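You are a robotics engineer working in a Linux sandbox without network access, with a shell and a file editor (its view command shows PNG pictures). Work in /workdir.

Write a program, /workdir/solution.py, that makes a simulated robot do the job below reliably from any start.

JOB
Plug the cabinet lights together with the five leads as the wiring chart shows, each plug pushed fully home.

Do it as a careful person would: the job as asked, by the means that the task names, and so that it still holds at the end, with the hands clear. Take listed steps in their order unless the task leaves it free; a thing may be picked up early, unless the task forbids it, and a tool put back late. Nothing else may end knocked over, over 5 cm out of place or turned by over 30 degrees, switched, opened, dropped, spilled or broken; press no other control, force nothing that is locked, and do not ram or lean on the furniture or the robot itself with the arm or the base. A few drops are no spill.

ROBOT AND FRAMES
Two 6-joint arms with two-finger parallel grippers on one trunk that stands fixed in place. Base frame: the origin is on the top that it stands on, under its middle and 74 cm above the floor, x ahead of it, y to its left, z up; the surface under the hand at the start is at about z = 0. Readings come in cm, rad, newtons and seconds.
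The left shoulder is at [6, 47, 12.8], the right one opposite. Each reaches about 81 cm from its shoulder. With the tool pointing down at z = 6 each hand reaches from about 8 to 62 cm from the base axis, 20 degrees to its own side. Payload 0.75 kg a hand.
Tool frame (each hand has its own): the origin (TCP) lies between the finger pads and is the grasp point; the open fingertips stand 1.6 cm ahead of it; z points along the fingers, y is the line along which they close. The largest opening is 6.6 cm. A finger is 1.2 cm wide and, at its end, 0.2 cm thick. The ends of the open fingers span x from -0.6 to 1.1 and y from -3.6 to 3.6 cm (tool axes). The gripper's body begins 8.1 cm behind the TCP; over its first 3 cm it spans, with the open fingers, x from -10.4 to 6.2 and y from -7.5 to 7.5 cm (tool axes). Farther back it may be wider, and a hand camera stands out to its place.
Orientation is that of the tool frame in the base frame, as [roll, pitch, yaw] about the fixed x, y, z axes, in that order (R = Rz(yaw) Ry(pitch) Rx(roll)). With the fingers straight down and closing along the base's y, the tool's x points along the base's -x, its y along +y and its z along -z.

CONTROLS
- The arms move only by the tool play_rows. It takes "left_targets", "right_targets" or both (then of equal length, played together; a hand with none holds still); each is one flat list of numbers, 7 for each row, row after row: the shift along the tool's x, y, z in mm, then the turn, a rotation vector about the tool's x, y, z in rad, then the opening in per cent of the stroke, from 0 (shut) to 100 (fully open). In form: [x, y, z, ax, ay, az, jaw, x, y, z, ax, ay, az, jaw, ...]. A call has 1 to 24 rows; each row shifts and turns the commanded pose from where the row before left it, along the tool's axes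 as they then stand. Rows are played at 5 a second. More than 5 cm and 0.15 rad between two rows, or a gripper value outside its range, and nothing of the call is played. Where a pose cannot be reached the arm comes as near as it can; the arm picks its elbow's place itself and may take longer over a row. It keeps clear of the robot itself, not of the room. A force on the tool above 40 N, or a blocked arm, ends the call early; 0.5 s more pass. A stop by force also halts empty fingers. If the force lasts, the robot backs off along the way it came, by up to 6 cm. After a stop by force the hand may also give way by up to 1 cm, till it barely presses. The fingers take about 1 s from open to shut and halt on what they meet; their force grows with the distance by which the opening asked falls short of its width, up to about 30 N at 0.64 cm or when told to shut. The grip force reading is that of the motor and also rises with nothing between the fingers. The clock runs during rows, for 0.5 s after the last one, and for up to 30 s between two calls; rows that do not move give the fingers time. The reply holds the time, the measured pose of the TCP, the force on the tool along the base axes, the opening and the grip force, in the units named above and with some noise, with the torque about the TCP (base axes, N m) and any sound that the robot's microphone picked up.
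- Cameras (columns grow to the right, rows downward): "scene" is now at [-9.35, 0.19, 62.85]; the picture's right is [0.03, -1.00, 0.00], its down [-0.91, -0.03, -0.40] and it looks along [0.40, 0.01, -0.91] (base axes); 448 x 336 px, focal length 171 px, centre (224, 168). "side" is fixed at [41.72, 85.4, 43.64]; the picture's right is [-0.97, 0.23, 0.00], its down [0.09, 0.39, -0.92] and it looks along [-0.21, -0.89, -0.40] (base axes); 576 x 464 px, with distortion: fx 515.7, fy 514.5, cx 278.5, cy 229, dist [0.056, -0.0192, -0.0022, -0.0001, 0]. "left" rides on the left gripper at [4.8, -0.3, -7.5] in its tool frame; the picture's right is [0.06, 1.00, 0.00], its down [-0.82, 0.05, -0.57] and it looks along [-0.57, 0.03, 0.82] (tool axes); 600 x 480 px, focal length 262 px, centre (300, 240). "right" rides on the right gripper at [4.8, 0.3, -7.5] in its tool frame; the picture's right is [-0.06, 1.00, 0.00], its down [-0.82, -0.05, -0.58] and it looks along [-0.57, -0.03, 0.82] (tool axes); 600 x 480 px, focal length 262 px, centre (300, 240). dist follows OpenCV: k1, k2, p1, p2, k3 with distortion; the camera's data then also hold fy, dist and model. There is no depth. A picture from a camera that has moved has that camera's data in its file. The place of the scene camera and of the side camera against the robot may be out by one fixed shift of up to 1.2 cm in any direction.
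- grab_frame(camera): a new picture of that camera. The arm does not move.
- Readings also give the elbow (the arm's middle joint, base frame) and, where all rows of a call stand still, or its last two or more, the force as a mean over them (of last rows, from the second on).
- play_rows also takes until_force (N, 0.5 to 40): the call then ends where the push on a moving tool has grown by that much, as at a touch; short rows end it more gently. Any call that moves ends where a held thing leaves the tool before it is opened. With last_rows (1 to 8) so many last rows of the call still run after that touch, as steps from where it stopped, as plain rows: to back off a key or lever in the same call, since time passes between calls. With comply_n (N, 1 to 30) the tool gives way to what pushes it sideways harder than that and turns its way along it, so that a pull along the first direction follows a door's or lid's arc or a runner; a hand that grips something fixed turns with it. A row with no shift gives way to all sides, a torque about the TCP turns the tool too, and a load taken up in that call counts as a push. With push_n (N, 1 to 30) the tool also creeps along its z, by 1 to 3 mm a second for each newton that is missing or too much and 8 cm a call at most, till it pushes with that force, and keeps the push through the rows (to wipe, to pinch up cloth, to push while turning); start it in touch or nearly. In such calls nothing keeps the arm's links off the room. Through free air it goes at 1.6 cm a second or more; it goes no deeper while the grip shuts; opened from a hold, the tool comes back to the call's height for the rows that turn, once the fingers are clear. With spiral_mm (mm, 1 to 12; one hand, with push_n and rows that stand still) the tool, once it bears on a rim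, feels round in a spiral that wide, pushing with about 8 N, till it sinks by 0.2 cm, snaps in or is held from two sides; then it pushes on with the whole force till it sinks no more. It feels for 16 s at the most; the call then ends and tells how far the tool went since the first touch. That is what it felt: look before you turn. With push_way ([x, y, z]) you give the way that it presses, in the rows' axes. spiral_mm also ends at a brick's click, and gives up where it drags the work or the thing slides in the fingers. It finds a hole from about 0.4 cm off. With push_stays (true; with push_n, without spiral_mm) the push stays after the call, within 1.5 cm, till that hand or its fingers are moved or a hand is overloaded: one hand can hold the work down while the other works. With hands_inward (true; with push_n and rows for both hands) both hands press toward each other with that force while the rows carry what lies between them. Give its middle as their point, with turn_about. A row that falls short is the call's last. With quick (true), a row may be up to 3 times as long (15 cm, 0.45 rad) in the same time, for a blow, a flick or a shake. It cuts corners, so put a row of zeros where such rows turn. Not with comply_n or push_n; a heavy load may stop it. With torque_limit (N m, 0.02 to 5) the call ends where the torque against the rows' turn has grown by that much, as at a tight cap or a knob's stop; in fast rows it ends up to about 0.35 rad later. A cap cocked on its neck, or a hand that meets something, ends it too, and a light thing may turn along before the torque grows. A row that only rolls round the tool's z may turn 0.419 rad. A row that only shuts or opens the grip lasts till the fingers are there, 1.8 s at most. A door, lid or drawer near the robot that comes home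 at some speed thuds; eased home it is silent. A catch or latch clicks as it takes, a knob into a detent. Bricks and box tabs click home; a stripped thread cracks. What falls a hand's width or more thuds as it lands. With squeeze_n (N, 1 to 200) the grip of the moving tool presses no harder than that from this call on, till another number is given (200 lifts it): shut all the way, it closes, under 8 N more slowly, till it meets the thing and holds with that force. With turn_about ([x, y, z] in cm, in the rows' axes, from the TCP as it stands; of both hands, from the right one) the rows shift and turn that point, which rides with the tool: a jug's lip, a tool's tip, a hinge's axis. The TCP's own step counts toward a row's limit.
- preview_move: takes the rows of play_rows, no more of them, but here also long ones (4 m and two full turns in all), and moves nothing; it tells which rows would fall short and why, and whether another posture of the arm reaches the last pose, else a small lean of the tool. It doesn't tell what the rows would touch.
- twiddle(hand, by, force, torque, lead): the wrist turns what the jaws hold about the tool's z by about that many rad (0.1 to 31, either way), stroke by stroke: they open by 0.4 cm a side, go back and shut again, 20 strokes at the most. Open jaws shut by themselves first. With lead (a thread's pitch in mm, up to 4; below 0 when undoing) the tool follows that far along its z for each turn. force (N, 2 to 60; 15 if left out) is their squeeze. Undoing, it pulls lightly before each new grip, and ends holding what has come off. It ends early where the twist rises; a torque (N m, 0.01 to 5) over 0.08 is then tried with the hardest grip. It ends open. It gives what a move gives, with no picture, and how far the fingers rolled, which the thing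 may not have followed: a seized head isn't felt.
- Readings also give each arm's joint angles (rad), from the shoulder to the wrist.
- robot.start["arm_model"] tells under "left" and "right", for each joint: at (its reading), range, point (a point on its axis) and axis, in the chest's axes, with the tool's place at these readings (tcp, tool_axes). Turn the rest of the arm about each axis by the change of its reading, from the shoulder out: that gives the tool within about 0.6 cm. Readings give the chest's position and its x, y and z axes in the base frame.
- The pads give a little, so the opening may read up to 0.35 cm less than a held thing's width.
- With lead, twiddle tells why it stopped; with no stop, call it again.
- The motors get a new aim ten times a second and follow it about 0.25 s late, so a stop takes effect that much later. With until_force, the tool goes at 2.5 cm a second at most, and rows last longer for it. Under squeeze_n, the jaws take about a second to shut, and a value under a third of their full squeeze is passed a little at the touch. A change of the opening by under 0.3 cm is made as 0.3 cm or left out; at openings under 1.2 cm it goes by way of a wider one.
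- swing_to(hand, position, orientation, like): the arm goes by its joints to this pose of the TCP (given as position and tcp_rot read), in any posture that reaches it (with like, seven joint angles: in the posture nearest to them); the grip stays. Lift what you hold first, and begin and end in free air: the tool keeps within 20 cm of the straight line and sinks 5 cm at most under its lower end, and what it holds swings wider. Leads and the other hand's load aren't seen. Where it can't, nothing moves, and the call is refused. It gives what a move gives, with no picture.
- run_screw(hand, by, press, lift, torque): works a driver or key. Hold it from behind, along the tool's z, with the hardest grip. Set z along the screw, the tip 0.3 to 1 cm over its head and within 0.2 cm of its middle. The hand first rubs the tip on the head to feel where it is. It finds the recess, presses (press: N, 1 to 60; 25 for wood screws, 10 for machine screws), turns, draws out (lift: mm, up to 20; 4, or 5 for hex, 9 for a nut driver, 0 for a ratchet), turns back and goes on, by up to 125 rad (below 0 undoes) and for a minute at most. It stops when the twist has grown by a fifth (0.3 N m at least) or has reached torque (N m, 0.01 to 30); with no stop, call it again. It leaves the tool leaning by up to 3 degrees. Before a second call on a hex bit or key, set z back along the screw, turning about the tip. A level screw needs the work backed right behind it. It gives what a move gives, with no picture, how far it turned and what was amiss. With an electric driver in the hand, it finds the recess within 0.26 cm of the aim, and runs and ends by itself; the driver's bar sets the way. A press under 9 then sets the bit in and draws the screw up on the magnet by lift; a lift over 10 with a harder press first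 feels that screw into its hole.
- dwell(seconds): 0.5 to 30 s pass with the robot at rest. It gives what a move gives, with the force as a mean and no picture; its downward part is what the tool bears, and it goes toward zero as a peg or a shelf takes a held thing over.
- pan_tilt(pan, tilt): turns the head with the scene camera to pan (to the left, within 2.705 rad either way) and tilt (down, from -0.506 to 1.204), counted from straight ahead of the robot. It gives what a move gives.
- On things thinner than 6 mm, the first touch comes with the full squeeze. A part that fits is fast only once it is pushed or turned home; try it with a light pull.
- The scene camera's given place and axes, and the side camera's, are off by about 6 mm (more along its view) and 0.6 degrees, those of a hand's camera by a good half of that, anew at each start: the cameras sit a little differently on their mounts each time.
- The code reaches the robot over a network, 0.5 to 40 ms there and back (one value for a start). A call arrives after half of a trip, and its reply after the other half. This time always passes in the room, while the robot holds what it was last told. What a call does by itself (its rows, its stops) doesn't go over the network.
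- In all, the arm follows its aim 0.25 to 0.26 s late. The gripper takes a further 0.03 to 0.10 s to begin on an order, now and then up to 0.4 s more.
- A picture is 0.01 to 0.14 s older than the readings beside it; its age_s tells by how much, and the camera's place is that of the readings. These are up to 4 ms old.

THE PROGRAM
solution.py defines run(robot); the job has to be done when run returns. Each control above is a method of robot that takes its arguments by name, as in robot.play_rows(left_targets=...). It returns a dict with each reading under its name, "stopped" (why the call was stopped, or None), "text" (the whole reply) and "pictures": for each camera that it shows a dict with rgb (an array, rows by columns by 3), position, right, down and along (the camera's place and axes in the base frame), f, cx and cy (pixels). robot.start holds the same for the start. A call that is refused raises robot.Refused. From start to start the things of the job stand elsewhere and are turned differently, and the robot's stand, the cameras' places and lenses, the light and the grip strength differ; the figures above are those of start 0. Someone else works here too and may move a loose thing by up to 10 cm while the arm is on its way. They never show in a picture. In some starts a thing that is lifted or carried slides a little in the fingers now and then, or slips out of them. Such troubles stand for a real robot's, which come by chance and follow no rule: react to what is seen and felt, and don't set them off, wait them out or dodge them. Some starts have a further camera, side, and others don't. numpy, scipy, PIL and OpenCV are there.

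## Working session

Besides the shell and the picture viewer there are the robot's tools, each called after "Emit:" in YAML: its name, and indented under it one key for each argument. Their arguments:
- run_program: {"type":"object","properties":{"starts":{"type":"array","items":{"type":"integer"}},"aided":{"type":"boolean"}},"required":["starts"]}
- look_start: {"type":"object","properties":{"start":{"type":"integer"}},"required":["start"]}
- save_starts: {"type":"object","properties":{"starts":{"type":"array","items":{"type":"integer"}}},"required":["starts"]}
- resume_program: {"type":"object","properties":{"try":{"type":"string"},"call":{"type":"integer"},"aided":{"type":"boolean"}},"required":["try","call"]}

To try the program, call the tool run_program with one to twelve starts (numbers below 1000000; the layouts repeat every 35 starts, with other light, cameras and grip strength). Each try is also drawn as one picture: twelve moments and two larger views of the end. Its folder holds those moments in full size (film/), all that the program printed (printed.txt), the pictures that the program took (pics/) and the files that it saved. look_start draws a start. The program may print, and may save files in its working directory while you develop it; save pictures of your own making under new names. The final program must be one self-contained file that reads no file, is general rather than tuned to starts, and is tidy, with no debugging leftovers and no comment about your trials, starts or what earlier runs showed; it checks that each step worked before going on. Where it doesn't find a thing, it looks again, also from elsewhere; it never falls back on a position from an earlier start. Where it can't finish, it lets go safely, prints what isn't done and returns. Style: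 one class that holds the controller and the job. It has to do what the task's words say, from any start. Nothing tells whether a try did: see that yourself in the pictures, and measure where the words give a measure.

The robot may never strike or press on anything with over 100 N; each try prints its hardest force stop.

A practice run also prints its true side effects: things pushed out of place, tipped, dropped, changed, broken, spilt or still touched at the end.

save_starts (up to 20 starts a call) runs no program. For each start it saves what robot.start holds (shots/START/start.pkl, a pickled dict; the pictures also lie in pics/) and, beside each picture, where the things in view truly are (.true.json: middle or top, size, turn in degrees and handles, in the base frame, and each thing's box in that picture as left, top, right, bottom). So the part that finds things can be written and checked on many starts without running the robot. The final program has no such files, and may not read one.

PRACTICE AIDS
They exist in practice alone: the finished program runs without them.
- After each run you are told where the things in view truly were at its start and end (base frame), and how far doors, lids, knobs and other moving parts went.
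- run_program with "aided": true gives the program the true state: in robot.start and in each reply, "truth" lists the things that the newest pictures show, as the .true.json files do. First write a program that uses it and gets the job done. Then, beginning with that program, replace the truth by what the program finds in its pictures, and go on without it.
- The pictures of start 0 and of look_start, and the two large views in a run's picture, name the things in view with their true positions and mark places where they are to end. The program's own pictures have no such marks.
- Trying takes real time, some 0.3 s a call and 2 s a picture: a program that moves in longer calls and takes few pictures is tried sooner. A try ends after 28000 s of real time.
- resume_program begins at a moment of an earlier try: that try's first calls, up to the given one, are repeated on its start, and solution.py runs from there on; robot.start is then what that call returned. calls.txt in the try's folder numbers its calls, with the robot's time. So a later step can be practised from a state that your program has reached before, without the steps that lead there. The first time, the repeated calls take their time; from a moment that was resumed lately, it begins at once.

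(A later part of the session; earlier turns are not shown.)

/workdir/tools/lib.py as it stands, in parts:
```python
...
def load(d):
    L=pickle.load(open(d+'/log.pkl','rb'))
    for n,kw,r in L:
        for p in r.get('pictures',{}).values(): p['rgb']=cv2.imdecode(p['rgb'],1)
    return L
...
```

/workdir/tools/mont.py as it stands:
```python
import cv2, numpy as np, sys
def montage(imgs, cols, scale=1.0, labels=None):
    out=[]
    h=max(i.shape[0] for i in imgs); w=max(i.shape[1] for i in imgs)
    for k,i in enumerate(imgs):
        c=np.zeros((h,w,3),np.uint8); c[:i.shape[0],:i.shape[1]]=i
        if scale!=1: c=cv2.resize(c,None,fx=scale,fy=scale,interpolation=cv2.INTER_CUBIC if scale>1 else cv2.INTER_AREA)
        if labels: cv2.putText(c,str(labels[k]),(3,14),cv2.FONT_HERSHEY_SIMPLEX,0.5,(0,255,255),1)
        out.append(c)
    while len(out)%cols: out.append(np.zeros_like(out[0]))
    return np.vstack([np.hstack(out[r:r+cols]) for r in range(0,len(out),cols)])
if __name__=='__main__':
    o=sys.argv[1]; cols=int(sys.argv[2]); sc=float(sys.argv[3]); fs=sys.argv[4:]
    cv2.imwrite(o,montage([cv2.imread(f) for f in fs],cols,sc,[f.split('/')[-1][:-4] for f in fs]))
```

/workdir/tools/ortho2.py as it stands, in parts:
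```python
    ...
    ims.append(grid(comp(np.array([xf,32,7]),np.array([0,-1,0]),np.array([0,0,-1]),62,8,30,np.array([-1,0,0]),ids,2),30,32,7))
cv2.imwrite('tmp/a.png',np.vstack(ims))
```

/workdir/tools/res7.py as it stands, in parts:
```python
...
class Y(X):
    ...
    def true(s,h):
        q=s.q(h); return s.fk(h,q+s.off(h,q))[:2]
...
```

```bash
cd /workdir && cat src/35_maps.py src/40_rail.py src/50_leads.py src/55_plug.py
```

```text
    # ------------------------------------------------------------------ colours and the view from above

    @staticmethod
    def hues(rgb):
        """Green and blue against red, which shadows leave nearly unchanged."""
        logs = np.log(cv2.GaussianBlur(rgb.astype(np.float32), (0, 0), 0.6) + 4)
        return logs[..., 1:] - logs[..., :1]

    def find_wood(self, hand, views):
        samples = []
        for view in views:
            ground = self.on_level(view, np.indices(view.rgb.shape[1::-1]).T, 0)
            table = (np.abs(ground[..., 0] - 17) < 11) & (np.abs(ground[..., 1]) < 35) & self.arms[hand].free
            samples.append(np.c_[self.hues(view.rgb)[table], view.rgb.max(2)[table]][::20])
        self.arms[hand].wood = np.median(np.concatenate(samples), axis=0)

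    def tints(self, view):
        """How far each pixel has each lead's colour rather than the table's, from 0 to 1."""
        wood = np.float32(self.arms[view.hand].wood)
        green, blue = np.moveaxis(self.hues(view.rgb) - wood[:2], -1, 0)
        lit = np.clip((view.rgb.max(2) / wood[2] - 0.3) / 0.12, 0, 1)
        red = np.clip((-green - 0.1) / 0.5, 0, 1)
        yellow = np.clip((green - blue - 0.15) / 0.6, 0, 1) * (1 - red)
        white = np.clip((blue - 0.05) / 0.26, 0, 1)
        return np.stack([white * lit, yellow, red], -1)

    @staticmethod
    def from_cells(cells):
        """The places of cells that are given as (column, row)."""
        return GRID[0, 0] + CELL * np.asarray(cells)[..., ::-1]

    @staticmethod
    def sample(chart, places):
        """The values of a chart of the table at places (x, y)."""
        cells = (np.asarray(places)[..., :2] - GRID[0, 0]) / CELL
        return ndimage.map_coordinates(chart, np.moveaxis(cells, -1, 0), order=1)

    def flatten(self, view, image, height):
        """An image that goes with the view, as seen from above if all of it lay at that height."""
        cells = np.array([[0, CELL, GRID[0, 0, 0]], [CELL, 0, GRID[0, 0, 1]], [0, 0, height]])
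        cells[:, 2] -= view.camera[:3, 3]
        lens = np.array([[view.f, 0, view.centre[0]], [0, view.f, view.centre[1]], [0, 0, 1]])
        return cv2.warpPerspective(image, lens @ view.camera[:3, :3].T @ cells, GRID.shape[1::-1],
                                   flags=cv2.INTER_LINEAR | cv2.WARP_INVERSE_MAP)

    @staticmethod
    def coarseness(view):
        """About how much of the table a pixel covers at each cell; large behind the camera."""
        place, along = view.camera[:3, 3].astype(np.float32), view.camera[:3, 2].astype(np.float32)
        x, y = np.float32(GRID[:, :1, 0]) - place[0], np.float32(GRID[:1, :, 1]) - place[1]
        depth = x * along[0] + y * along[1] - place[2] * along[2]
        return np.where(depth > 1, (x * x + y * y + place[2] ** 2) / place[2] / view.f, np.float32(9))

    def on_rail(self, view):
        """The pixels of a view that the rail and the plugs in it take up."""
        blocks = [((-0.35, 7), (y, y + 8), (-3.5, 1.9)) for y in range(-32, 32, 8)]
        blocks += [((BOOT - BODY, 0), (SOCKETS[name] - 0.7, SOCKETS[name] + 0.7), (-0.7, 0.7)) for name in self.plugged]
        hidden = np.zeros(view.rgb.shape[:2], np.uint8)
        for block in blocks:
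            corners = self.apply(self.rail, list(product(*block)))
            if np.min((corners - view.camera[:3, 3]) @ view.camera[:3, 2]) > 1:
                cv2.fillConvexPoly(hidden, cv2.convexHull(np.int32(np.rint(self.project(view, corners)))), 1)
        return hidden > 0

    def chart(self, views):
        """The leads' colours seen from above, each cell by the views that show it best, and how well it is seen."""
        tints, total = np.zeros(GRID.shape[:2] + (3,), np.float32), np.full(GRID.shape[:2], 1e-9, np.float32)
        for view in views:
            shown = np.pad(self.arms[view.hand].free & ~self.on_rail(view), 1)
            inside = np.minimum(cv2.distanceTransform(np.uint8(shown), cv2.DIST_L2, 3)[1:-1, 1:-1] / 12, 1)
            steep = view.camera[2, 3] / view.f / self.coarseness(view)
            weight = self.flatten(view, inside, 0.35) ** 2 * steep ** 8 * (steep > 0.3)
            tints += self.flatten(view, self.tints(view), 0.35) * weight[..., None]
            total += weight
        seen = (total > 1e-5) & (GRID[..., 0] < 43) & (np.abs(GRID[..., 1]) < 54.5)
        for centre, radius, _ in POSTS[:3]:
            seen &= np.linalg.norm(GRID - centre, axis=2) > radius
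        return tints / total[..., None] * seen[..., None], seen
    # ------------------------------------------------------------------ the rail and its sockets

    def patch(self, view, image, origin, across, down, half, step):
        """The image on a square piece of a plane, and the coordinates of its pixels in that plane."""
        flat = np.stack(np.meshgrid(*[np.arange(-half, half + step / 2, step)] * 2), -1)
        pixels = np.float32(self.project(view, origin + flat[..., :1] * across + flat[..., 1:] * down))
        return cv2.remap(image, pixels, None, cv2.INTER_LINEAR), flat

    def socket(self, name):
        """A socket's mouth; its x axis points into the hole."""
        return self.rail @ self.frame([0, SOCKETS[name], 0])

    def see_hole(self, view, mouth, reach=0.6, free=None):
        """The middle of the dark hole near a socket's mouth as this view shows it, or None."""
        step, axes = 0.04, (mouth[:3, 3], mouth[:3, 1], mouth[:3, 2], reach + 0.6)
        grey, flat = self.patch(view, view.rgb.mean(2, dtype=np.float32) + 5, *axes, step)
        shown = self.patch(view, np.float32(self.arms[view.hand].free if free is None else free), *axes, step)[0] > 0.99
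        radius = np.linalg.norm(np.indices((29, 29)) - 14, axis=0) * step
        disc, ring = np.float32(radius < 0.27), np.float32((radius > 0.42) & (radius < 0.57))
        logs = np.log(np.maximum(grey, 5))
        contrast = cv2.filter2D(logs, -1, ring / ring.sum() - disc / disc.sum())
        contrast[(np.abs(flat).max(2) > reach) | (cv2.filter2D(np.float32(~shown), -1, disc + ring) > 0.5)] = 0
        best = np.unravel_index(contrast.argmax(), contrast.shape)
        if contrast[best] < 0.3:
            return None
        distance = np.linalg.norm(flat - flat[best], axis=2)
        around = np.median(grey[(distance > 0.42) & (distance < 0.57)])
        dark = np.clip((0.85 * around - grey) / (0.3 * around), 0, 1) * (distance < 0.55)
        if not 0.2 < dark.sum() * step ** 2 < 0.65:
            return None
        return self.apply(mouth, [0, *np.tensordot(dark, flat) / dark.sum()])

    def find_rail(self, views):
        """Finds the row of ten holes: first by a vote of all views, then by a fit to each hole seen."""
        votes, counts = np.zeros(GRID.shape[:2], np.float32), np.full(GRID.shape[:2], 0.5, np.float32)
        for view in views:
            grey = self.flatten(view, view.rgb.mean(2, dtype=np.float32) + 5, SOCKET_HEIGHT)
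            dark = 1 - (grey + 1) / (cv2.morphologyEx(grey, cv2.MORPH_CLOSE, np.ones((1, 11))) + 1)
            shown = self.flatten(view, np.float32(self.arms[view.hand].free), SOCKET_HEIGHT) > 0.99
            shown &= GRID[..., 0] - view.camera[0, 3] > 0.3 * view.camera[2, 3]
            shown = ndimage.minimum_filter(shown & (self.coarseness(view) < 0.2), (1, 11))
            votes += np.minimum(dark, 0.5) * shown
            counts += shown
        votes = cv2.GaussianBlur(votes / counts, (0, 0), 1.5)
        along, best = np.array(list(SOCKETS.values())), 0
        for yaw in np.arange(-0.25, 0.25, 0.008):
            total = sum(np.roll(votes, np.rint([y * np.sin(yaw) / CELL, -y * np.cos(yaw) / CELL]).astype(int), (0, 1))
                        for y in along) * (GRID[..., 0] > 24)
            if total.max() > best:
                best, place = total.max(), np.r_[GRID.reshape(-1, 2)[total.argmax()], SOCKET_HEIGHT, yaw]
        for _ in range(2):
            self.rail = self.frame(place[:3], [0, 0, place[3]])
            seen = []
            for view in views:
                for name in SOCKETS:
                    ray = np.linalg.inv(self.socket(name))[:3] @ view.camera[:, 3]
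                    if np.linalg.norm(ray) < min(28, -ray[0] / 0.35):
                        hole = self.see_hole(view, self.socket(name))
                        if hole is not None:
                            seen.append((view, name, self.project(view, hole)))
            if len({name for _, name, _ in seen}) < 8:
                return False

            def misfits(place):
                self.rail = self.frame(place[:3], [0, 0, place[3]])
                return np.concatenate([self.project(view, self.socket(name)[:3, 3]) - pixel for view, name, pixel in seen])

            place = least_squares(misfits, place, loss="soft_l1").x
        self.seen = seen
        return np.median(np.abs(misfits(place))) < 1.5
    # ------------------------------------------------------------------ finding the leads

    def plug_stencils(self):
        """For each direction of the pin, weights that add up to 1 on a lone plug seen from above."""
        cells = (np.moveaxis(np.indices((73, 73)), 0, -1) - 36) * CELL
        stencils = []
        for yaw in np.arange(72) * np.pi / 36:
            x, y = cells @ self.way(yaw), np.abs(cells @ self.way(yaw + np.pi / 2))
            parts = [(-1.1, 1.1, 0, 0.3, 0.2), (-1.1, 1.1, 0.3, 0.55, 0.5), (-2.3, -1.4, 0, 0.3, 0.2), (-3.2, -2.4, 0, 0.15, 0.1),
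                     (-1.1, 1.1, 0.8, 1.15, -0.35), (-2.8, -1.7, 0.5, 0.9, -0.15), (1.6, 2.6, 0.3, 0.7, -0.3), (2.5, 3.3, 0, 0.4, -0.2)]
            masks = [(x >= x0) & (x <= x1) & (y >= y0) & (y <= y1) for x0, x1, y0, y1, _ in parts]
            stencils.append((yaw, np.float32(sum(mask * part[4] / mask.sum() for mask, part in zip(masks, parts)))))
        return stencils

    def same_plug(self, a, b):
        apart = np.linalg.norm(a.at - b.at)
        return apart < 1.1 or apart < 2.2 and abs((a.at - b.at) @ self.way(b.yaw + np.pi / 2)) < 0.7

    def plug_candidates(self, tints, colour):
        """What looks like a plug of this colour on the chart; a doubtful one comes both ways round."""
        own = tints[..., COLOURS.index(colour)]
        others = np.minimum(tints[..., 1:].sum(2), 1) - (own if colour != "white" else 0)
        filled = np.pad(np.clip(own + 0.6 * others, 0, 1), 50)
        blur = cv2.GaussianBlur(own, (0, 0), 3.5)
        found = []
        for row, column in np.argwhere((blur > 0.55) & (blur == ndimage.maximum_filter(blur, 11))):
            piece = filled[row + 4:row + 97, column + 4:column + 97]
            scores = np.array([cv2.matchTemplate(piece, stencil, cv2.TM_CCORR) for _, stencil in self.stencils])
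            first = np.unravel_index(scores.argmax(), scores.shape)[0]
            for turn in (0, 36):
                turns = (first + turn + np.arange(-3, 4)) % 72
                k, i, j = np.unravel_index(scores[turns].argmax(), scores[turns].shape)
                found.append(Item(colour=colour, at=self.from_cells([column + j - 10, row + i - 10]),
                                  yaw=self.wrap(self.stencils[turns[k]][0]), score=scores[turns[k], i, j], socket=None))
        plugs = []
        for plug in sorted(found, key=lambda plug: -plug.score):
            near = [other for other in plugs if self.same_plug(plug, other)]
            if plug.score > 0.45 and all(np.cos(plug.yaw - other.yaw) < 0 and plug.score > other.score - 0.2 for other in near):
                plugs.append(plug)
        return plugs[:14]

    def trace(self, gaps, start, ends):
        """Follows a cord from a plug. For each end, and for none, gives the cost and the course of the best way."""
        step, length = 0.4, CORDS[start.colour]
        bends = np.array([-0.4, -0.22, -0.09, 0, 0.09, 0.22, 0.4])
        aside = np.arange(-1.2, 1.3, 0.2) if start.socket else np.arange(-0.2, 0.3, 0.1)
        places = start.at + BOOT * self.way(start.yaw) + aside[:, None] * self.way(start.yaw + np.pi / 2)
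        yaws, costs = np.full(len(places), start.yaw + np.pi), np.abs(aside)
        history, best = [(places, None)], {}
        for count in range(1, int((length + 3) / step)):
            parents = np.repeat(np.arange(len(places)), len(bends))
            bend = np.tile(bends, len(places))
            yaws = yaws[parents] + bend
            places = places[parents] + step * self.way(yaws)
            costs = costs[parents] + step * self.sample(gaps, places) + 2.0 * bend ** 2
            order = np.argsort(costs)
            cells = np.rint(np.c_[places[order] / 0.2, self.wrap(yaws[order]) / 0.17]) @ [1e6, 1e2, 1]
            keep = order[np.sort(np.unique(cells, return_index=True)[1])[:500]]
            places, yaws, costs = places[keep], yaws[keep], costs[keep]
            history.append((places, parents[keep]))
            short = length - count * step
            totals = {None: costs} if 0 <= short - 1 < step else {}
            for k, end in enumerate(ends if short < 6 else []):
                slack = 3.0 if start.socket or end.socket else 1.0
                off = np.linalg.norm(places - end.at - BOOT * self.way(end.yaw), axis=1) / (1.2 if end.socket else 0.4)
                totals[k] = costs + off ** 2 + 3 * (1 - np.cos(yaws - end.yaw)) + (short / slack) ** 2 + 0.15 * short
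            for key, total in totals.items():
                if total.min() < best.get(key, [np.inf])[0]:
                    best[key] = (total.min(), count, total.argmin())
        courses = {}
        for key, (cost, count, index) in best.items():
            course = []
            for places, parents in history[count:0:-1]:
                course.append(places[index])
                index = parents[index]
            courses[key] = (cost, np.array(course[::-1]))
        return courses

    def seated(self, name):
        """The pose of a plug that is home in this socket."""
        return self.socket(name) @ self.frame([-BODY, 0, 0])

    def find_leads(self, tints, seen):
        """The unfinished leads, each with the two ends that the cord joins best and the cord's course."""
        leads = []
        for colour in COLOURS:
            jobs = [set(names) for shade, *names in CHART if shade == colour and not self.plugged >= set(names)]
            if not jobs:
                continue
            ends = [Item(colour=colour, at=self.seated(name)[:2, 3], yaw=self.heading(self.rail), score=1, socket=name)
                    for names in jobs for name in names & self.plugged]
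            fixed = len(ends)
            ends += self.plug_candidates(tints, colour)
            own = tints[..., COLOURS.index(colour)]
            gaps = np.clip(1 - own - 0.75 * (tints[..., 1:].sum(2) - own * (colour != "white")) - 0.55 * ~seen, 0, 1)
            traces = [self.trace(gaps, end, ends) for end in ends]
            choices = []
            for i, (end, trace) in enumerate(zip(ends, traces)):
                choices.append((trace[None][0] + 22 + 30 * max(0.8 - end.score, 0), [i], trace[None][1]))
                for j in range(max(i + 1, fixed), len(ends)):
                    cost, course = min(trace[j], (traces[j][i][0], traces[j][i][1][::-1]), key=lambda way: way[0])
                    cost += 15 * (max(0.8 - end.score, 0) + max(0.8 - ends[j].score, 0))
                    cost -= 3 * any(all(any(np.linalg.norm(new.at - old.at) < 1 for old in lead.ends) for new in (end, ends[j]))
                                    for lead in self.leads)
                    choices.append((cost, [i, j], course))
            choices = sorted(choices, key=lambda choice: choice[0] - 1000 * (len(choice[1]) == 1 and choice[1][0] < fixed))[:22]
            best = (np.inf, [])
            for count in range(len(jobs) + 1):
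                for chosen in combinations(choices, count):
                    used = [i for choice in chosen for i in choice[1]]
                    cost = sum(choice[0] for choice in chosen) + 40 * (len(jobs) - count)
                    if cost < best[0] and set(used) >= set(range(fixed)) and not any(
                            self.same_plug(ends[i], ends[j]) for i, j in combinations(used, 2)):
                        best = (cost, chosen)
            leads += [Item(colour=colour, ends=[ends[i] for i in used], course=course, doubt=cost) for cost, used, course in best[1]]
        return leads
    # ------------------------------------------------------------------ a plug's exact pose

    def plug_parts(self):
        """The corners of a plug's body, boot, pin and the start of its cord."""
        ring = self.way(np.arange(12) * np.pi / 6)
        square = np.array([(y * a, z * b) for a, b in ((HALF, 0.5), (0.5, HALF)) for y in (-1, 1) for z in (-1, 1)])
        sections = [((-BODY, square), (BODY, square)), ((-BODY, 0.42 * ring), (BOOT, 0.28 * ring)),
                    ((BODY, 0.33 * ring), (PIN, 0.33 * ring)), ((BOOT + 0.1, 0.3 * ring), (BOOT - 1, 0.4 * ring))]
        return [np.array([(x, *point) for x, section in part for point in section]) for part in sections]

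    def outline(self, view, pose, colour):
        """Points on the outline of a plug's body and boot, and the outward normals there.

        A white plug's sides take on the table's hue, so only its top counts."""
        parts = [self.parts[0][self.parts[0][:, 2] > (0 if colour == "white" else -1)], *self.parts[1:]]
        flats = [np.float32(self.project(view, self.apply(pose, part))) for part in parts]
        hulls = [cv2.convexHull(flat, returnPoints=False).ravel() for flat in flats]
        points, normals = [], []
        for k in (0, 1):
            for a, b in zip(hulls[k], np.roll(hulls[k], -1)):
                edge = flats[k][b] - flats[k][a]
                count = int(np.linalg.norm(edge) / np.linalg.norm(np.ptp(flats[0], axis=0)) * 18)
                for share in (np.arange(count) + 0.5) / max(count, 1):
                    pixel = tuple(map(float, flats[k][a] + share * edge))
                    if all(cv2.pointPolygonTest(flats[n][hulls[n]], pixel, True) < -1 for n in range(4) if n != k):
                        points.append(parts[k][a] + share * (parts[k][b] - parts[k][a]))
                        normals.append([edge[1], -edge[0]] / np.linalg.norm(edge))
        return np.array(points).reshape(-1, 3), np.array(normals).reshape(-1, 2)

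    def fit_plug(self, views, colour, stance, spreads):
        """Fits the plug's outline to its colour in the views. Gives its stance and the share of the outline seen."""
        images = [self.tints(view)[..., COLOURS.index(colour)] for view in views]
        first = stance = np.array(stance, float)
        for reach in (0.5, 0.4, 0.3, 0.2, 0.15, 0.15):
            marks, count = [], 0
            for view, image in zip(views, images):
                points, normals = self.outline(view, self.posed(stance), colour)
                pixels = self.project(view, self.apply(self.posed(stance), points))
                steps = np.arange(-20, 21) * 0.5
                lines = np.moveaxis((pixels[:, None] + normals[:, None] * steps[:, None])[..., ::-1], -1, 0)
                values = ndimage.map_coordinates(image, lines, order=1)
                shown = ndimage.map_coordinates(self.arms[view.hand].free, lines, order=0)[:, 16:25].all(1)
                falls = np.maximum(values[:, :-4] - values[:, 4:], 0)
                window = reach * view.f / np.linalg.norm(stance[:3] - view.camera[:3, 3])
                best = np.argmax(falls * np.exp(-0.5 * (steps[2:-2] / window) ** 2), axis=1)
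                near = falls ** 2 * (np.abs(np.arange(falls.shape[1]) - best[:, None]) <= 3) + 1e-9
                good = shown & (falls[np.arange(len(best)), best] > 0.2)
                edges = np.sum(pixels * normals, axis=1) + near @ steps[2:-2] / near.sum(1)
                marks.append((view, points[good], normals[good], edges[good]))
                count += shown.sum()

            def misfits(values):
                pose = self.posed(values)
                return np.concatenate([np.sum(self.project(view, self.apply(pose, points)) * normals, axis=1) - edges - values[6]
                                       for view, points, normals, edges in marks])

            def costs(values):
                misfit = misfits(values)
                return np.r_[np.sign(misfit) * np.sqrt(np.log1p((misfit / (5 * reach)) ** 2)) * 5 * reach,
                             (values[:6] - first) / spreads, values[6] / 0.5]

            values = least_squares(costs, np.r_[stance, 0], method="lm").x
            stance = values[:6]
        return stance, np.sum(np.abs(misfits(values)) < 1.2) / max(count, 1)

    def inspect(self, views, plug):
        """The stance of a plug that was seen from afar, by close views; None if it isn't there."""
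        near = [other for other in self.plug_candidates(self.chart(views[-1:])[0], plug.colour)
                if np.linalg.norm(other.at - plug.at) < 2 and np.cos(other.yaw - plug.yaw) > 0.8]
        seen = min(near, key=lambda other: np.linalg.norm(other.at - plug.at), default=plug)
        pixel, fits = self.project(views[-1], [*seen.at, 0.35]), []
        for height in (0.6, 1.0, 1.4, 1.8):
            middle = self.on_level(views[-1], pixel, height + 0.3 * (plug.colour == "white"))
            fits.append(self.fit_plug(views, plug.colour, [*middle[:2], height, 0, 0, seen.yaw], [1, 1, 0.3, 0.1, 0.15, 0.3]))
            if fits[-1][1] > 0.8:
                break
        stance, share = max(fits, key=lambda fit: fit[1])
        if share < 0.45 or np.linalg.norm(stance[:2] - plug.at) > 2.5:
            return None
        if stance[2] < HALF + 0.2 and abs(stance[4]) < 0.1:
            stance[2], stance[4] = HALF + 0.3 * (stance[2] - HALF), 0
        return stance
```

```bash
cd /workdir && cat src/30_calib.py; cat tools/devwrap.py; cat tools/lib.py; ls runs; ls tools tmp
```

```text
    # ------------------------------------------------------------------ pictures and self-calibration

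    def given_pose(self, picture):
        axes = np.array([picture["right"], picture["down"], picture["along"]], float).T
        return self.frame(picture["position"], Rotation.from_matrix(axes).as_matrix())

    def new_view(self, hand, picture):
        read = self.given_pose(picture) @ np.linalg.inv(self.arms[hand].given_mount)
        q = self.solve(hand, read, self.joints(hand), truly=False)
        q = self.joints(hand) if q is None else q
        view = Item(hand=hand, q=q, levers=self.levers(hand, q), rgb=np.asarray(picture["rgb"], np.uint8),
                    f=picture["f"], centre=np.array([picture["cx"], picture["cy"]]) - 0.5,
                    width=self.state[hand + "_width"])
        self.place(view)
        return view

    def place(self, view):
        view.tool = self.true_pose(view.hand, view.q, view.levers)
        view.camera = view.tool @ self.arms[view.hand].mount

    def look(self, hand):
        return self.new_view(hand, self.robot.grab_frame(camera=hand)["pictures"][hand])

    @staticmethod
    def project(view, points):
        local = (np.asarray(points, float) - view.camera[:3, 3]) @ view.camera[:3, :3]
        return view.centre + view.f * local[..., :2] / np.maximum(local[..., 2:], 0.1)

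    @staticmethod
    def sight(view, pixels):
        """The lines of sight through pixels, in the camera's axes."""
        flat = (np.asarray(pixels, float) - view.centre) / view.f
        return np.concatenate([flat, np.ones(flat.shape[:-1] + (1,))], -1)

    def on_level(self, view, pixels, height):
        rays = self.sight(view, pixels) @ view.camera[:3, :3].T
        return view.camera[:3, 3] + rays * (height - view.camera[2, 3]) / np.minimum(rays[..., 2:], -1e-3)

    def find_fingers(self, hand, views):
        """Finds what the open fingers hide, and from their tips how the camera sits on the hand."""
        arm, view = self.arms[hand], views[0]
        steady = np.percentile([v.rgb.mean(2) for v in views], 75, axis=0).astype(np.float32)
        on_tool = Item(camera=arm.given_mount, f=view.f, centre=view.centre)
        matrix, sums, levels = np.zeros((3, 3)), np.zeros(3), []
        for side in (-1, 1):
            corners = np.array([[x, side * view.width / 2, FINGERTIP] for x in (0.74, -0.26)])
            u, v = self.project(on_tool, corners).mean(0).astype(int) - 45
            patch = cv2.resize(steady[v:v + 90, u:u + 90], None, fx=4, fy=4)
            levels.append(cv2.threshold(patch.astype(np.uint8), 0, 255, cv2.THRESH_OTSU)[0])
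            outlines = cv2.findContours(np.uint8(patch < levels[-1]), cv2.RETR_EXTERNAL, cv2.CHAIN_APPROX_NONE)[0]
            outline = (max(outlines, key=cv2.contourArea)[:, 0] + 0.5) / 4 - 0.5 + [u, v]
            for corner, way in zip(corners, ([-0.5 * side, -1], [-side, 0.1])):
                ray = arm.given_mount[:3, :3] @ self.sight(view, outline[np.argmax(outline @ way)])
                across = np.eye(3) - np.outer(ray, ray) / (ray @ ray)
                matrix += across
                sums += across @ corner
        place = np.linalg.solve(matrix, sums)
        if np.linalg.norm(place - arm.given_mount[:3, 3]) < 1.2:
            arm.mount[:3, 3] = place
        dark = np.uint8(steady < np.mean(levels))
        labels = cv2.connectedComponents(cv2.morphologyEx(dark, cv2.MORPH_OPEN, np.ones((5, 5))))[1]
        hidden = np.zeros_like(dark)
        for half in np.array_split(np.arange(dark.shape[1]), 2):
            rows, columns = np.nonzero((labels[:, half] > 0) & (np.arange(len(dark)) > 160)[:, None])
            finger = labels[rows, half[columns]]
            mine = finger == np.bincount(finger).argmax()
            cv2.fillConvexPoly(hidden, cv2.convexHull(np.c_[half[columns[mine]], rows[mine]].astype(np.int32)), 1)
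        arm.free = cv2.dilate(hidden, np.ones((7, 7))) == 0

    def shared_marks(self, views):
        """Marks that two views share: the views' numbers and the two lines of sight to each."""
        sift, matcher, marks = cv2.SIFT_create(contrastThreshold=0.02), cv2.BFMatcher(), []
        for view in views:
            grey = cv2.GaussianBlur(np.log(view.rgb.mean(2) + 15), (0, 0), 0.6)
            detail = grey - cv2.GaussianBlur(grey, (0, 0), 12)
            stretched = np.uint8(128 + 120 * np.tanh(detail / 0.3))
            points, looks = sift.detectAndCompute(stretched, np.uint8(ndimage.minimum_filter(self.arms[view.hand].free, 9)))
            marks.append((np.array([p.pt for p in points]).reshape(-1, 2) - 0.25, looks))
        pairs, sights = [], []
        for i, j in combinations(range(len(views)), 2):
            gap = np.linalg.norm(views[i].camera[:3, 3] - views[j].camera[:3, 3])
            if not 3 < gap < 28 or min(len(marks[i][0]), len(marks[j][0])) < 10:
                continue
            found = [(a.queryIdx, a.trainIdx) for a, b in matcher.knnMatch(marks[i][1], marks[j][1], k=2)
                     if a.distance < 0.75 * b.distance]
            found = np.array(found, int).reshape(-1, 2)
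            both = np.stack([self.sight(views[k], marks[k][0][f]) for k, f in zip((i, j), found.T)], 1)
            points, miss, _ = self.meet(np.array([[views[i].camera, views[j].camera]]), both)
            both = both[(np.abs(miss) < 0.15) & (points[:, 2] > -8)]
            if len(both) < 10:
                continue
            agree = cv2.findEssentialMat(both[:, 0, :2], both[:, 1, :2], np.eye(3), cv2.RANSAC, 0.999, 0.004)[1]
            if agree is not None and agree.sum() >= 10:
                sights.append(both[agree.ravel() > 0])
                pairs += [(i, j)] * len(sights[-1])
        return np.array(pairs), np.concatenate(sights)

    @staticmethod
    def meet(cameras, sights):
        """Where pairs of sight lines meet, the angle by which they miss, and the height that a radian makes."""
        rays = (cameras[..., :3, :3] @ sights[..., None])[..., 0]
        rays /= np.linalg.norm(rays, axis=2, keepdims=True)
        base, normal = cameras[:, 1, :3, 3] - cameras[:, 0, :3, 3], np.cross(rays[:, 0], rays[:, 1])
        spread = np.maximum(np.linalg.norm(normal, axis=1), 1e-4)
        depths = np.sum(np.cross(base[:, None], rays[:, ::-1]) * normal[:, None], axis=2) / spread[:, None] ** 2
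        points = np.mean(cameras[..., :3, 3] + rays * depths[..., None], axis=1)
        leverage = np.linalg.norm(np.cross(base[:, None], rays), axis=(1, 2))
        miss = np.sum(base * normal, axis=1) / leverage
        return points, miss, np.linalg.norm(depths * rays[:, ::-1, 2], axis=1) / spread

    def shared_grain(self, views):
        """Like shared_marks, for spots of the bare table, followed between the views as seen from above."""
        flats = []
        for view in views:
            grey = self.flatten(view, np.log(view.rgb.mean(2, dtype=np.float32) + 15), 0)
            detail = cv2.GaussianBlur(grey, (0, 0), 1) - cv2.GaussianBlur(grey, (0, 0), 6)
            bare = (self.tints(view).max(2) < 0.45) & self.arms[view.hand].free & (view.rgb.max(2) > 50)
            bare = (self.flatten(view, np.float32(bare), 0) > 0.99) & (self.coarseness(view) < 0.16)
            flats.append((np.uint8(np.clip(128 + 900 * detail, 0, 255)), ndimage.minimum_filter(bare & (GRID[..., 0] < 28), 25)))
        pairs, sights = [], []
        for i, j in combinations(range(len(views)), 2):
            common = flats[i][1] & flats[j][1]
            if common.sum() < 1000 or np.linalg.norm(views[i].camera[:3, 3] - views[j].camera[:3, 3]) < 4:
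                continue
            spots = cv2.goodFeaturesToTrack(flats[i][0], 40, 0.05, 12, mask=np.uint8(common), blockSize=9)
            if spots is None:
                continue
            moved = cv2.calcOpticalFlowPyrLK(flats[i][0], flats[j][0], spots, None, winSize=(19, 19), maxLevel=1)[0]
            for a, b in zip(spots[:, 0], moved[:, 0]):
                if np.linalg.norm(a - b) > 10:
                    continue
                patches = [cv2.getRectSubPix(flats[k][0], (19, 19), tuple(map(float, at))) for k, at in ((i, a), (j, b))]
                if cv2.matchTemplate(*patches, cv2.TM_CCOEFF_NORMED)[0, 0] > 0.8:
                    pairs.append((i, j))
                    sights.append([self.sight(views[k], self.project(views[k], [*self.from_cells(at), 0]))
                                   for k, at in ((i, a), (j, b))])
        return np.array(pairs, int).reshape(-1, 2), np.array(sights).reshape(-1, 2, 3)

    def fit_errors(self, views, pairs, sights, level, tolerances):
        """Fits the arms' errors so that sight lines meet, those marked as level on the table."""
        def misfits(scaled):
            for arm, errors in zip(self.arms.values(), scaled.reshape(2, -1)):
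                arm.errors = errors * ERROR_SIZES
            for view in views:
                self.place(view)
            points, miss, per_radian = self.meet(np.array([view.camera for view in views])[pairs], sights)
            return views[0].f * np.c_[miss, points[:, 2] / per_radian], points

        scaled = np.concatenate([arm.errors / ERROR_SIZES for arm in self.arms.values()])
        for tolerance in tolerances:
            misfit, points = misfits(scaled)
            weights = tolerance / (tolerance ** 2 + misfit ** 2)
            weights[:, 1] *= level & (points[:, 0] < 30) & (np.abs(points[:, 2]) < 3)
            slopes = np.array([((misfits(scaled + step)[0] - misfit) * weights).ravel() / 1e-4
                               for step in 1e-4 * np.eye(len(scaled))])
            scaled -= np.linalg.solve(slopes @ slopes.T + 4 * np.eye(len(scaled)),
                                      slopes @ (misfit * weights).ravel() + 4 * scaled)
        return np.median(np.abs(misfits(scaled)[0][:, 0]))

    def calibrate(self, views):
        """Learns from the views how the arms differ from their readings. Gives the misfit in pixels."""
        for hand in HANDS:
            own = [view for view in views if view.hand == hand]
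            self.find_fingers(hand, own)
            self.find_wood(hand, own)
        pairs, sights = self.shared_marks(views)
        self.fit_errors(views, pairs, sights, np.ones(len(pairs), bool), (20, 10, 5, 3, 2, 1.5, 1, 0.7))
        more_pairs, more_sights = self.shared_grain(views)
        level = np.arange(len(pairs) + len(more_pairs)) >= (len(pairs) if len(more_pairs) > 50 else 0)
        return self.fit_errors(views, np.r_[pairs, more_pairs], np.r_[sights, more_sights], level, (2, 1, 0.7, 0.5, 0.5))
import pickle, traceback, time
np.set_printoptions(precision=2, suppress=True, linewidth=200)
class Logged:
    """dev only: records every call and reply"""
    def __init__(s, robot):
        s._r=robot; s.start=robot.start; s.Refused=robot.Refused; s.log=[]; s.n=0; s.keep('start',{},robot.start)
    def keep(s,name,kw,rep):
        r=dict(rep); r['pictures']={c:dict(p,rgb=cv2.imencode('.png',p['rgb'])[1]) for c,p in rep.get('pictures',{}).items()}
        s.log.append((name,kw,r))
    def note(s,tag,**kw): s.log.append(('note',dict(kw,tag=tag,call=s.n),{}))
    def __getattr__(s,name):
        f=getattr(s._r,name)
        def call(**kw):
            s.n+=1; rep=f(**kw); s.keep(name,kw,rep); return rep
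        return call
    def save(s): pickle.dump(s.log,open('log.pkl','wb'))
def run(robot):
    r=Logged(robot)
    try: main(r)
    except Exception: print(traceback.format_exc()[-1500:])
    r.save(); print('cpu %.0f'%time.process_time())
import sys,pickle,glob,time,numpy as np,cv2
sys.path.insert(0,'/workdir'); sys.path.insert(0,'/workdir/tools')
from mont import montage
np.set_printoptions(precision=2, suppress=True, linewidth=200)
def load(d):
    L=pickle.load(open(d+'/log.pkl','rb'))
    for n,kw,r in L:
        for p in r.get('pictures',{}).values(): p['rgb']=cv2.imdecode(p['rgb'],1)
    return L
class Fake:
    Refused=RuntimeError
    def __init__(s,L): s.start=L[0][2]
def plugs(rep): return [t for t in rep.get('truth',[]) if 'plug' in t['name']]
def save(n,im): cv2.imwrite('/workdir/tmp/'+n+'.png',np.ascontiguousarray(im[...,::-1]) if im.ndim==3 else im)
def views_of(s,L):
    V=[]
    for n,kw,r in L:
        if 'left_position' in r: s.state=r
        if n=='grab_frame':
            for h,p in r['pictures'].items():
                if h in('left','right'):
                    v=s.new_view(h,p); v.truth=r.get('truth',[]); V.append(v)
    return V
def cal(st):
    from core import CabinetWiring
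    L=load('/workdir/runs/011_start%d'%st); s=CabinetWiring(Fake(L))
    s.arms,V=pickle.load(open('/workdir/tmp/cal%d.pkl'%st,'rb'))
    return s,V,L
def paint(t,seen=None):
    im=np.uint8(np.clip(t@np.array([[255,255,255],[255,220,0],[255,30,30]]),0,255))
    if seen is not None: im[~seen]=(0,0,70)
    return np.ascontiguousarray(im)
def draw_plug(s,v,pose,size=50,sc=4,gamma=0.7,img=None):
    c=s.project(v,pose[:3,3]).round().astype(int); im=np.pad(v.rgb if img is None else img,((200,200),(200,200),(0,0)))
    c=np.clip(c,-100,[700,580]); im=im[c[1]+200-size:c[1]+200+size,c[0]+200-size:c[0]+200+size]
    im=cv2.resize(np.uint8(255*(im/255)**gamma),None,fx=sc,fy=sc,interpolation=cv2.INTER_CUBIC)
    P,N=s.outline(v,pose); P=np.r_[P,[[2.2,0,0],[1.2,0,.6],[-1.2,0,.6]]]
    for u in s.project(v,s.apply(pose,P)): cv2.circle(im,tuple(np.int32((u-c+size+.5)*sc)),1,(0,255,0),-1)
    return im
002_start1
004_start0
005_start0
006_start0
007_start0
008_start0
009_start0
009_start1
009_start2
010_start0
011_start1
011_start14
011_start18
011_start25
011_start5
011_start9
012_start1
012_start14
012_start5
013_start1
014_start1
014_start14
014_start5
015_start0
015_start1
015_start2
015_start3
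015_start4
015_start5
015_start6
015_start7
015_start8
tmp:
012_start1.ser
012_start14.ser
012_start5.ser
a.png
a.py
cal.py
cal1.pkl
cal14.pkl
cal18.pkl
cal25.pkl
cal5.pkl
cal9.pkl
j1.py
j2.py
j3.py
m1.png
m2.png
m3.png
p1.py
p2.py
p3.py
p4.py
p5.py
rail1.pkl
rail14.pkl
rail18.pkl
rail25.pkl
rail5.pkl
rail9.pkl
sfm0.pkl
t1.py

tools:
base0.py
base1.py
build.py
calls.py
clasps.py
crop.py
devwrap.py
exp1.py
exp2.py
fit1.py
fit2.py
fit3.py
job.py
joints.py
lib.py
mont.py
ortho.py
ortho2.py
presses.py
quiet.txt
rep.py
res7.py
scan.py
sfm.py
```

```bash
cd /workdir && cat tools/rep.py tools/calls.py tools/presses.py tools/clasps.py; ./py tools/rep.py 0 runs/015_start0 runs/015_start1 | cut -c1-220 | head -70
```

```text
from lib import *
import core,os
from core import *
def raw(d): return pickle.load(open(d+'/log.pkl','rb'))
def report(d,verbose=0):
    L=raw(d); line=''; pr=[]; print('==',d)
    for n,kw,r in L:
        if n=='note':
            t=kw['tag']
            if t=='plan':
                m=kw['move']
                if line: print(line)
                line='c%d [%s] '%(kw['call'],' '.join('%s%d:%.0f'%(l.colour[0],len(l.ends),l.doubt) for l in kw['leads']))
                if m: line+='%s %s (%.0f,%.0f,%.0f°) $%.0f >%s '%(m.hand[0],m.lead.colour[0],*m.plug.at,np.degrees(m.plug.yaw),m.cost,(m.socket[:3]+m.socket[-2:]+(' lean%s'%(m.lean,) if any(m.lean) else '')+(' roll' if m.roll else '')+(' high' if m.lowest>.3 else '')) if m.socket else 'SHIFT along %.0f turn %.0f to %s'%(m.hold.along,m.hold.turn,m.goal[:2,3]))
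            elif t=='press': pr.append(kw)
            elif t=='aim' and verbose: line+='hole%s '%(None if kw['hole'] is None else kw['hole'][1:])
            elif t=='ret':
                nm,o=kw['name'],kw['out']
                if nm=='calibrate': line+='cal %.2f '%o
                elif nm=='inspect': line+='insp None ' if o is None else ('z%.2f p%.0f '%(o[2],np.degrees(o[4])) if o[2]>.75 or o[4] or verbose else '')
                elif nm=='press':
                    line+='P(%.0fN %.2f%s) '%(pr[-1]['force'],pr[-1]['depth'],'' if o else ' MISS')+(' '.join('%.2f'%q['depth'] for q in pr)+' %s '%pr[0]['off'] if verbose else ''); pr=[]
                elif nm in('clasp','carry','take_cord','find_rail','shift') and not o: line+=nm.upper()+'-FAIL(c%d) '%kw['call']
                elif nm=='settle' and verbose>1: line+='s%.2f/%d '%(o,kw['call']-kw['first'])
        elif r.get('stopped'): line+='STOP[%s] '%r['stopped'][:40]
        elif 'now the measured' in r.get('text',''): line+='SHORT '
    print(line)
if __name__=='__main__':
    for d in sys.argv[2:]: report(d,int(sys.argv[1]))
from lib import *
from core import *
# usage: calls.py RUN first last : one line a call
d=sys.argv[1]; a,b=int(sys.argv[2]),int(sys.argv[3])
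L=pickle.load(open(d+'/log.pkl','rb')); s=CabinetWiring(Fake(L)); c=0
s.arms=[kw for n,kw,r in L if n=='note' and kw['tag']=='end'][0]['arms']
np.set_printoptions(formatter={'float':lambda x:'%.2f'%x})
for n,kw,r in L[1:]:
    if n=='note':
        if a<=c<=b and kw['tag']=='ret': print('   ret',kw['name'],kw['out'] if np.ndim(kw['out'])<2 else s.stance(DOWN@kw['out']))
        continue
    c+=1
    if 'left_position' in r: s.state=r
    if not a<=c<=b: continue
    if n=='grab_frame': print(c,'look',kw['camera']); continue
    h=kw.get('hand') or ('left' if 'left_targets' in kw else 'right'); st=s.stance(s.tool(h)@DOWN)
    extra=[l for l in r['text'].split('\n') if not l.startswith(('left','right','time','chest','head'))]
    print(c,h[0],'n%d'%(len(kw.get(h+'_targets',[]))//7),st[:3],np.int32(np.degrees(st[3:])),'w%.2f'%r[h+'_width'],'F',np.int32(r[h+'_contact_force']),'q2 %.2f'%r[h+'_joint angles'][3],' '.join(extra)[:330])
from lib import *
from core import *
# usage: presses.py RUN first last
np.set_printoptions(formatter={'float':lambda x:'%.1f'%x})
def presses(d,a=0,b=99999):
    L=pickle.load(open(d+'/log.pkl','rb')); s=CabinetWiring(Fake(L)); c=0; out=[]
    end=[kw for n,kw,r in L if n=='note' and kw['tag']=='end'][0]; s.arms=end['arms']; s.rail=end['rail']; seq=[]; tag=None
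    for n,kw,r in L[1:]:
        if n=='note':
            t=kw['tag']
            if t=='plan': mv=kw['move']
            if t=='press': seq.append(dict(kw,F=s.state[mv.hand+'_contact_force'],w=s.state[mv.hand+'_width'],rot=s.stance(s.tool(mv.hand)@held)[3:]))
            if t=='aim': held=kw['held']; out[-1]['kind']='aim'; out[-1]['hole']=kw['hole']
            if t=='held': held=kw['held']; out[-1]['kind']='held'; out[-1]['held']=held
            if t=='ret' and kw['name']=='press': tag=(seq,kw['out']); seq=[]
            continue
        c+=1
        if 'left_position' in r: s.state=r
        if n=='grab_frame' and c>57:
            p=r['pictures'][kw['camera']]
            out.append(dict(call=c,kind='press' if tag else None,press=tag,pic=p,state=s.state,truth=r.get('truth',[]),mv=mv,held=locals().get('held'))); tag=None
    return s,[o for o in out if o['kind'] and a<=o['call']<=b]
def view(s,o):
    s.state=o['state']; p=dict(o['pic'],rgb=cv2.imdecode(o['pic']['rgb'],1)); return s.new_view(o['mv'].hand,p)
def true_plug(s,o):
    s.state=o['state']; est=(s.tool(o['mv'].hand)@o['held']@s.frame([-.1,0,0]))[:3,3]
    P=[x for x in o['truth'] if 'plug' in x['name']]
    if not P: return est,None
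    return est,min(P,key=lambda x:np.linalg.norm(x['centre']-est))
if __name__=='__main__':
    s,O=presses(sys.argv[1],int(sys.argv[2]),int(sys.argv[3])); ims=[]
    for o in O:
        est,P=true_plug(s,o)
        print(o['call'],o['kind'],o['mv'].socket,'t-e',10*(P['centre']-est),'tilt',P['tilt'],'yaw',P['yaw'],'w',o['state'][o['mv'].hand+'_width'],end=' ')
        if o['press']: print('d',' '.join('%.0f'%(100*q['depth']) for q in o['press'][0]),'F',np.array(o['press'][0][-1]['F']),'off',10*o['press'][0][-1]['off'],o['press'][1],end='')
        print()
        v=view(s,o); im=v.rgb[130:400,200:400].copy(); im=np.uint8(255*(im/255)**.7); cv2.putText(im,'%d %s'%(o['call'],o['kind']),(2,12),0,.45,(0,255,0)); ims.append(im)
    ims=ims[:14]; ims+=[0*ims[0]]*(-len(ims)%7); save('a',np.vstack([np.hstack(ims[i:i+7]) for i in range(0,len(ims),7)]))
from lib import *
from core import *
# usage: clasps.py RUN:call ... : the close views before the clasp that ended at that call
np.set_printoptions(formatter={'float':lambda x:'%.2f'%x})
ims=[]
for arg in sys.argv[1:]:
    d,call=arg.split(':'); call=int(call)
    L=pickle.load(open('runs/'+d+'/log.pkl','rb')); s=CabinetWiring(Fake(L)); c=0
    end=[kw for n,kw,r in L if n=='note' and kw['tag']=='end'][0]; s.arms=end['arms']; s.rail=end['rail']; V=[]; st=None; hist=[]
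    for n,kw,r in L[1:]:
        if n=='note':
            if kw['tag']=='plan' and c<call: mv=kw['move']; V=[]; hist=[]; st=None; grip=None
            if kw['tag']=='ret' and kw['name']=='inspect': st=kw['out']; hist=[]; nV=len(V)
            if kw['tag']=='ret' and kw['name']=='clasp': grip=kw['args'][1]
            continue
        c+=1
        if c>call: break
        if 'left_position' in r: s.state=r
        if n=='grab_frame': V.append((dict(r['pictures'][kw['camera']]),s.state,r.get('truth',[])))
        else: hist.append((s.tool(mv.hand)[:3,3],r[mv.hand+'_width'],'reach' in r['text']) if c>57 else None)
    print(arg,mv.lead.colour,'stance',st,'grip',None if grip is None else grip[:3,3])
    at=mv.plug.at if st is None else st[:2]
    P=sorted([x for x in V[-1][2] if 'plug' in x['name']],key=lambda x:np.linalg.norm(x['centre'][:2]-at))
    if P: print('   true',P[0]['centre'],P[0]['tilt'])
    if grip is not None: print('   ',' '.join('%s w%.2f%s'%(p-grip[:3,3],w,'!' if e else '') for p,w,e in hist[2:8]))
    for p,state,_ in V[:2]:
        s.state=state; p['rgb']=cv2.imdecode(p['rgb'],1); v=s.new_view(mv.hand,p)
        pose=s.posed(st if st is not None else [*mv.plug.at,.6,0,0,mv.plug.yaw])
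        cc=s.project(v,pose[:3,3]).round().astype(int); size=65; sc=2; im=np.pad(v.rgb,((200,200),(200,200),(0,0))); cc=np.clip(cc,-100,[700,580])
        im=im[cc[1]+200-size:cc[1]+200+size,cc[0]+200-size:cc[0]+200+size]; im=cv2.resize(np.uint8(255*(im/255)**.7),None,fx=sc,fy=sc,interpolation=cv2.INTER_CUBIC)
        for u in s.project(v,s.apply(pose,s.outline(v,pose,mv.lead.colour)[0])): cv2.circle(im,tuple(np.int32((u-cc+size+.5)*sc)),1,(0,255,0),-1)
        cv2.putText(im,arg[4:],(2,12),0,.45,(0,255,255)); ims.append(im)
ims+=[0*ims[0]]*(-len(ims)%6); save('a',np.vstack([np.hstack(ims[i:i+6]) for i in range(0,len(ims),6)]))
== runs/015_start0
cal 0.17 
c57 [w2:2 w2:2 w2:4 y2:7 r2:1] r w (29,-20,-90°) $1 >lig B z0.83 p-0 P(10N -0.29 MISS) P(10N -0.18 MISS) P(12N 0.65) 
c139 [w2:-1 w2:3 w2:11 y2:4 r2:-2] l w (29,15,70°) $-5 >spl B P(10N 0.81) 
c193 [w2:-1 w2:3 y2:4 r2:-2] r w (23,1,-85°) $1 >lig A P(22N 0.77) 
c254 [w2:-1 w2:9 y2:4 r2:-1] l w (23,24,85°) $-4 >spl A P(12N 0.80) 
c309 [w2:-1 y2:5 r2:-2] l w (18,12,90°) $3 >spl C P(12N 0.80) 
c364 [w2:7 y2:4 r2:-2] l r (22,8,-65°) $10 >senIN P(15N 0.96) 
c421 [w2:4 y2:4 r2:8] l r (12,31,130°) $-2 >driUT lean(0, -0.25, 0.0) P(12N 0.80) 
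c481 [w2:4 y2:4] l y (12,-7,95°) $10 >senUT lean(0, 0, -0.2) P(15N 0.77) 
c538 [w2:6 y2:13] r w (9,-26,-100°) $-3 >lig C lean(0, 0, -0.2) P(15N 0.54) 
c597 [y2:7] l y (18,-5,-115°) $-1 >splIN high z0.75 p9 STOP[stopped in row 1 (left hand): the arm wa] P(25N 0.76) 
== runs/015_start1
cal 0.16 
c57 [w2:2 w2:4 w2:4 y2:4 r2:1] r w (30,-19,-90°) $1 >lig B P(18N 0.92) 
c113 [w2:1 w2:2 w2:9 y2:2 r2:-2] l w (29,15,75°) $-5 >spl B P(18N 0.87) 
c169 [w2:0 w2:0 y2:2 r2:-2] r w (28,3,-80°) $1 >lig A P(20N 0.76) 
c228 [w2:0 w2:9 y2:2 r2:-2] l w (22,22,80°) $-4 >spl A z0.80 p-0 STOP[stopped in row 1 (left hand): the arm wa] P(20N 0.28 MISS) P(10N -0.21 MISS) STOP[stopped in row 1 (left hand): the arm wa] P(22N 0.76) 
c320 [w2:0 y2:1 r2:-2] r w (15,-30,-100°) $2 >lig C lean(0, 0, 0.2) P(22N 0.90) 
c382 [w2:8 y2:3 r2:-2] r w (22,6,80°) $-4 >spl C P(15N 0.87) 
c442 [y2:4 r2:-2] l r (15,30,85°) $2 >driUT P(15N 0.70) 
c499 [y2:3 r2:7] l r (15,8,-120°) $-4 >senIN P(15N 0.85) 
c560 [y2:3] r y (27,-34,-75°) $15 >SHIFT along 0 turn 0 to [22.  6.] 
c604 [y1:33] l y (22,1,60°) $9 >splIN z0.66 p11 P(20N 0.79) 
c664 [y2:18] l y (22,-1,100°) $-0 >senUT lean(0, 0, -0.2) high z0.96 p23 CLASP-FAIL(c678) 
c704 [y2:14] l y (23,-1,85°) $4 >senUT high z1.09 p-5 CLASP-FAIL(c718) 
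c744 [y2:15] l y (23,-1,85°) $6 >senUT z1.00 p-4 STOP[stopped in row 11 (left hand): the force] CARRY-FAIL(c759) 
c790 [y2:17] l y (26,-0,-15°) $-4 >senUT z0.99 p14 CLASP-FAIL(c804) 
c830 [y2:13] l y (26,-0,-10°) $0 >senUT z0.52 p7 CLASP-FAIL(c844) 
c870 [y2:12] l y (26,-0,-10°) $9 >senUT high z-0.28 p9 CARRY-FAIL(c884) 
```

View /workdir/start0/pics/000_scene.png

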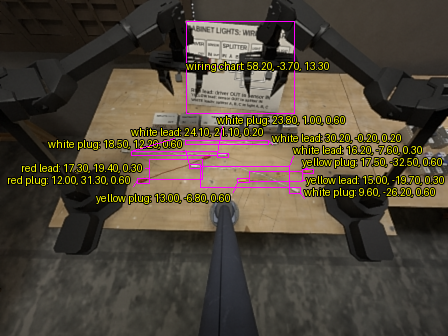

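```bash
cd /workdir && ls shots/3 shots/3/pics && cat > tmp/c1.py <<'E'
from lib import *
import json
ims=[]
for st in range(35):
    f=glob.glob('shots/%d/pics/*scene.png'%st)[0]; im=cv2.imread(f)
    T=json.load(open(f.replace('.png','.true.json')))
    T=T if isinstance(T,list) else T.get('things',T)
    b=[t for t in T if 'chart' in t['name']][0]['box']
    l,t,r,bb=[int(x) for x in b]
    c=im[max(t,0):bb+4,max(l-4,0):r+4]; ims.append(cv2.resize(c,(280,220),interpolation=cv2.INTER_CUBIC))
cv2.imwrite('tmp/a.png',np.vstack([np.hstack(ims[i:i+7]) for i in range(0,35,7)]))
E
./py tmp/c1.py
```

```text
shots/3:
pics
start.pkl

shots/3/pics:
000_left.json
000_left.png
000_left.true.json
000_right.json
000_right.png
000_right.true.json
000_scene.json
000_scene.png
000_scene.true.json
000_side.json
000_side.png
000_side.true.json
```

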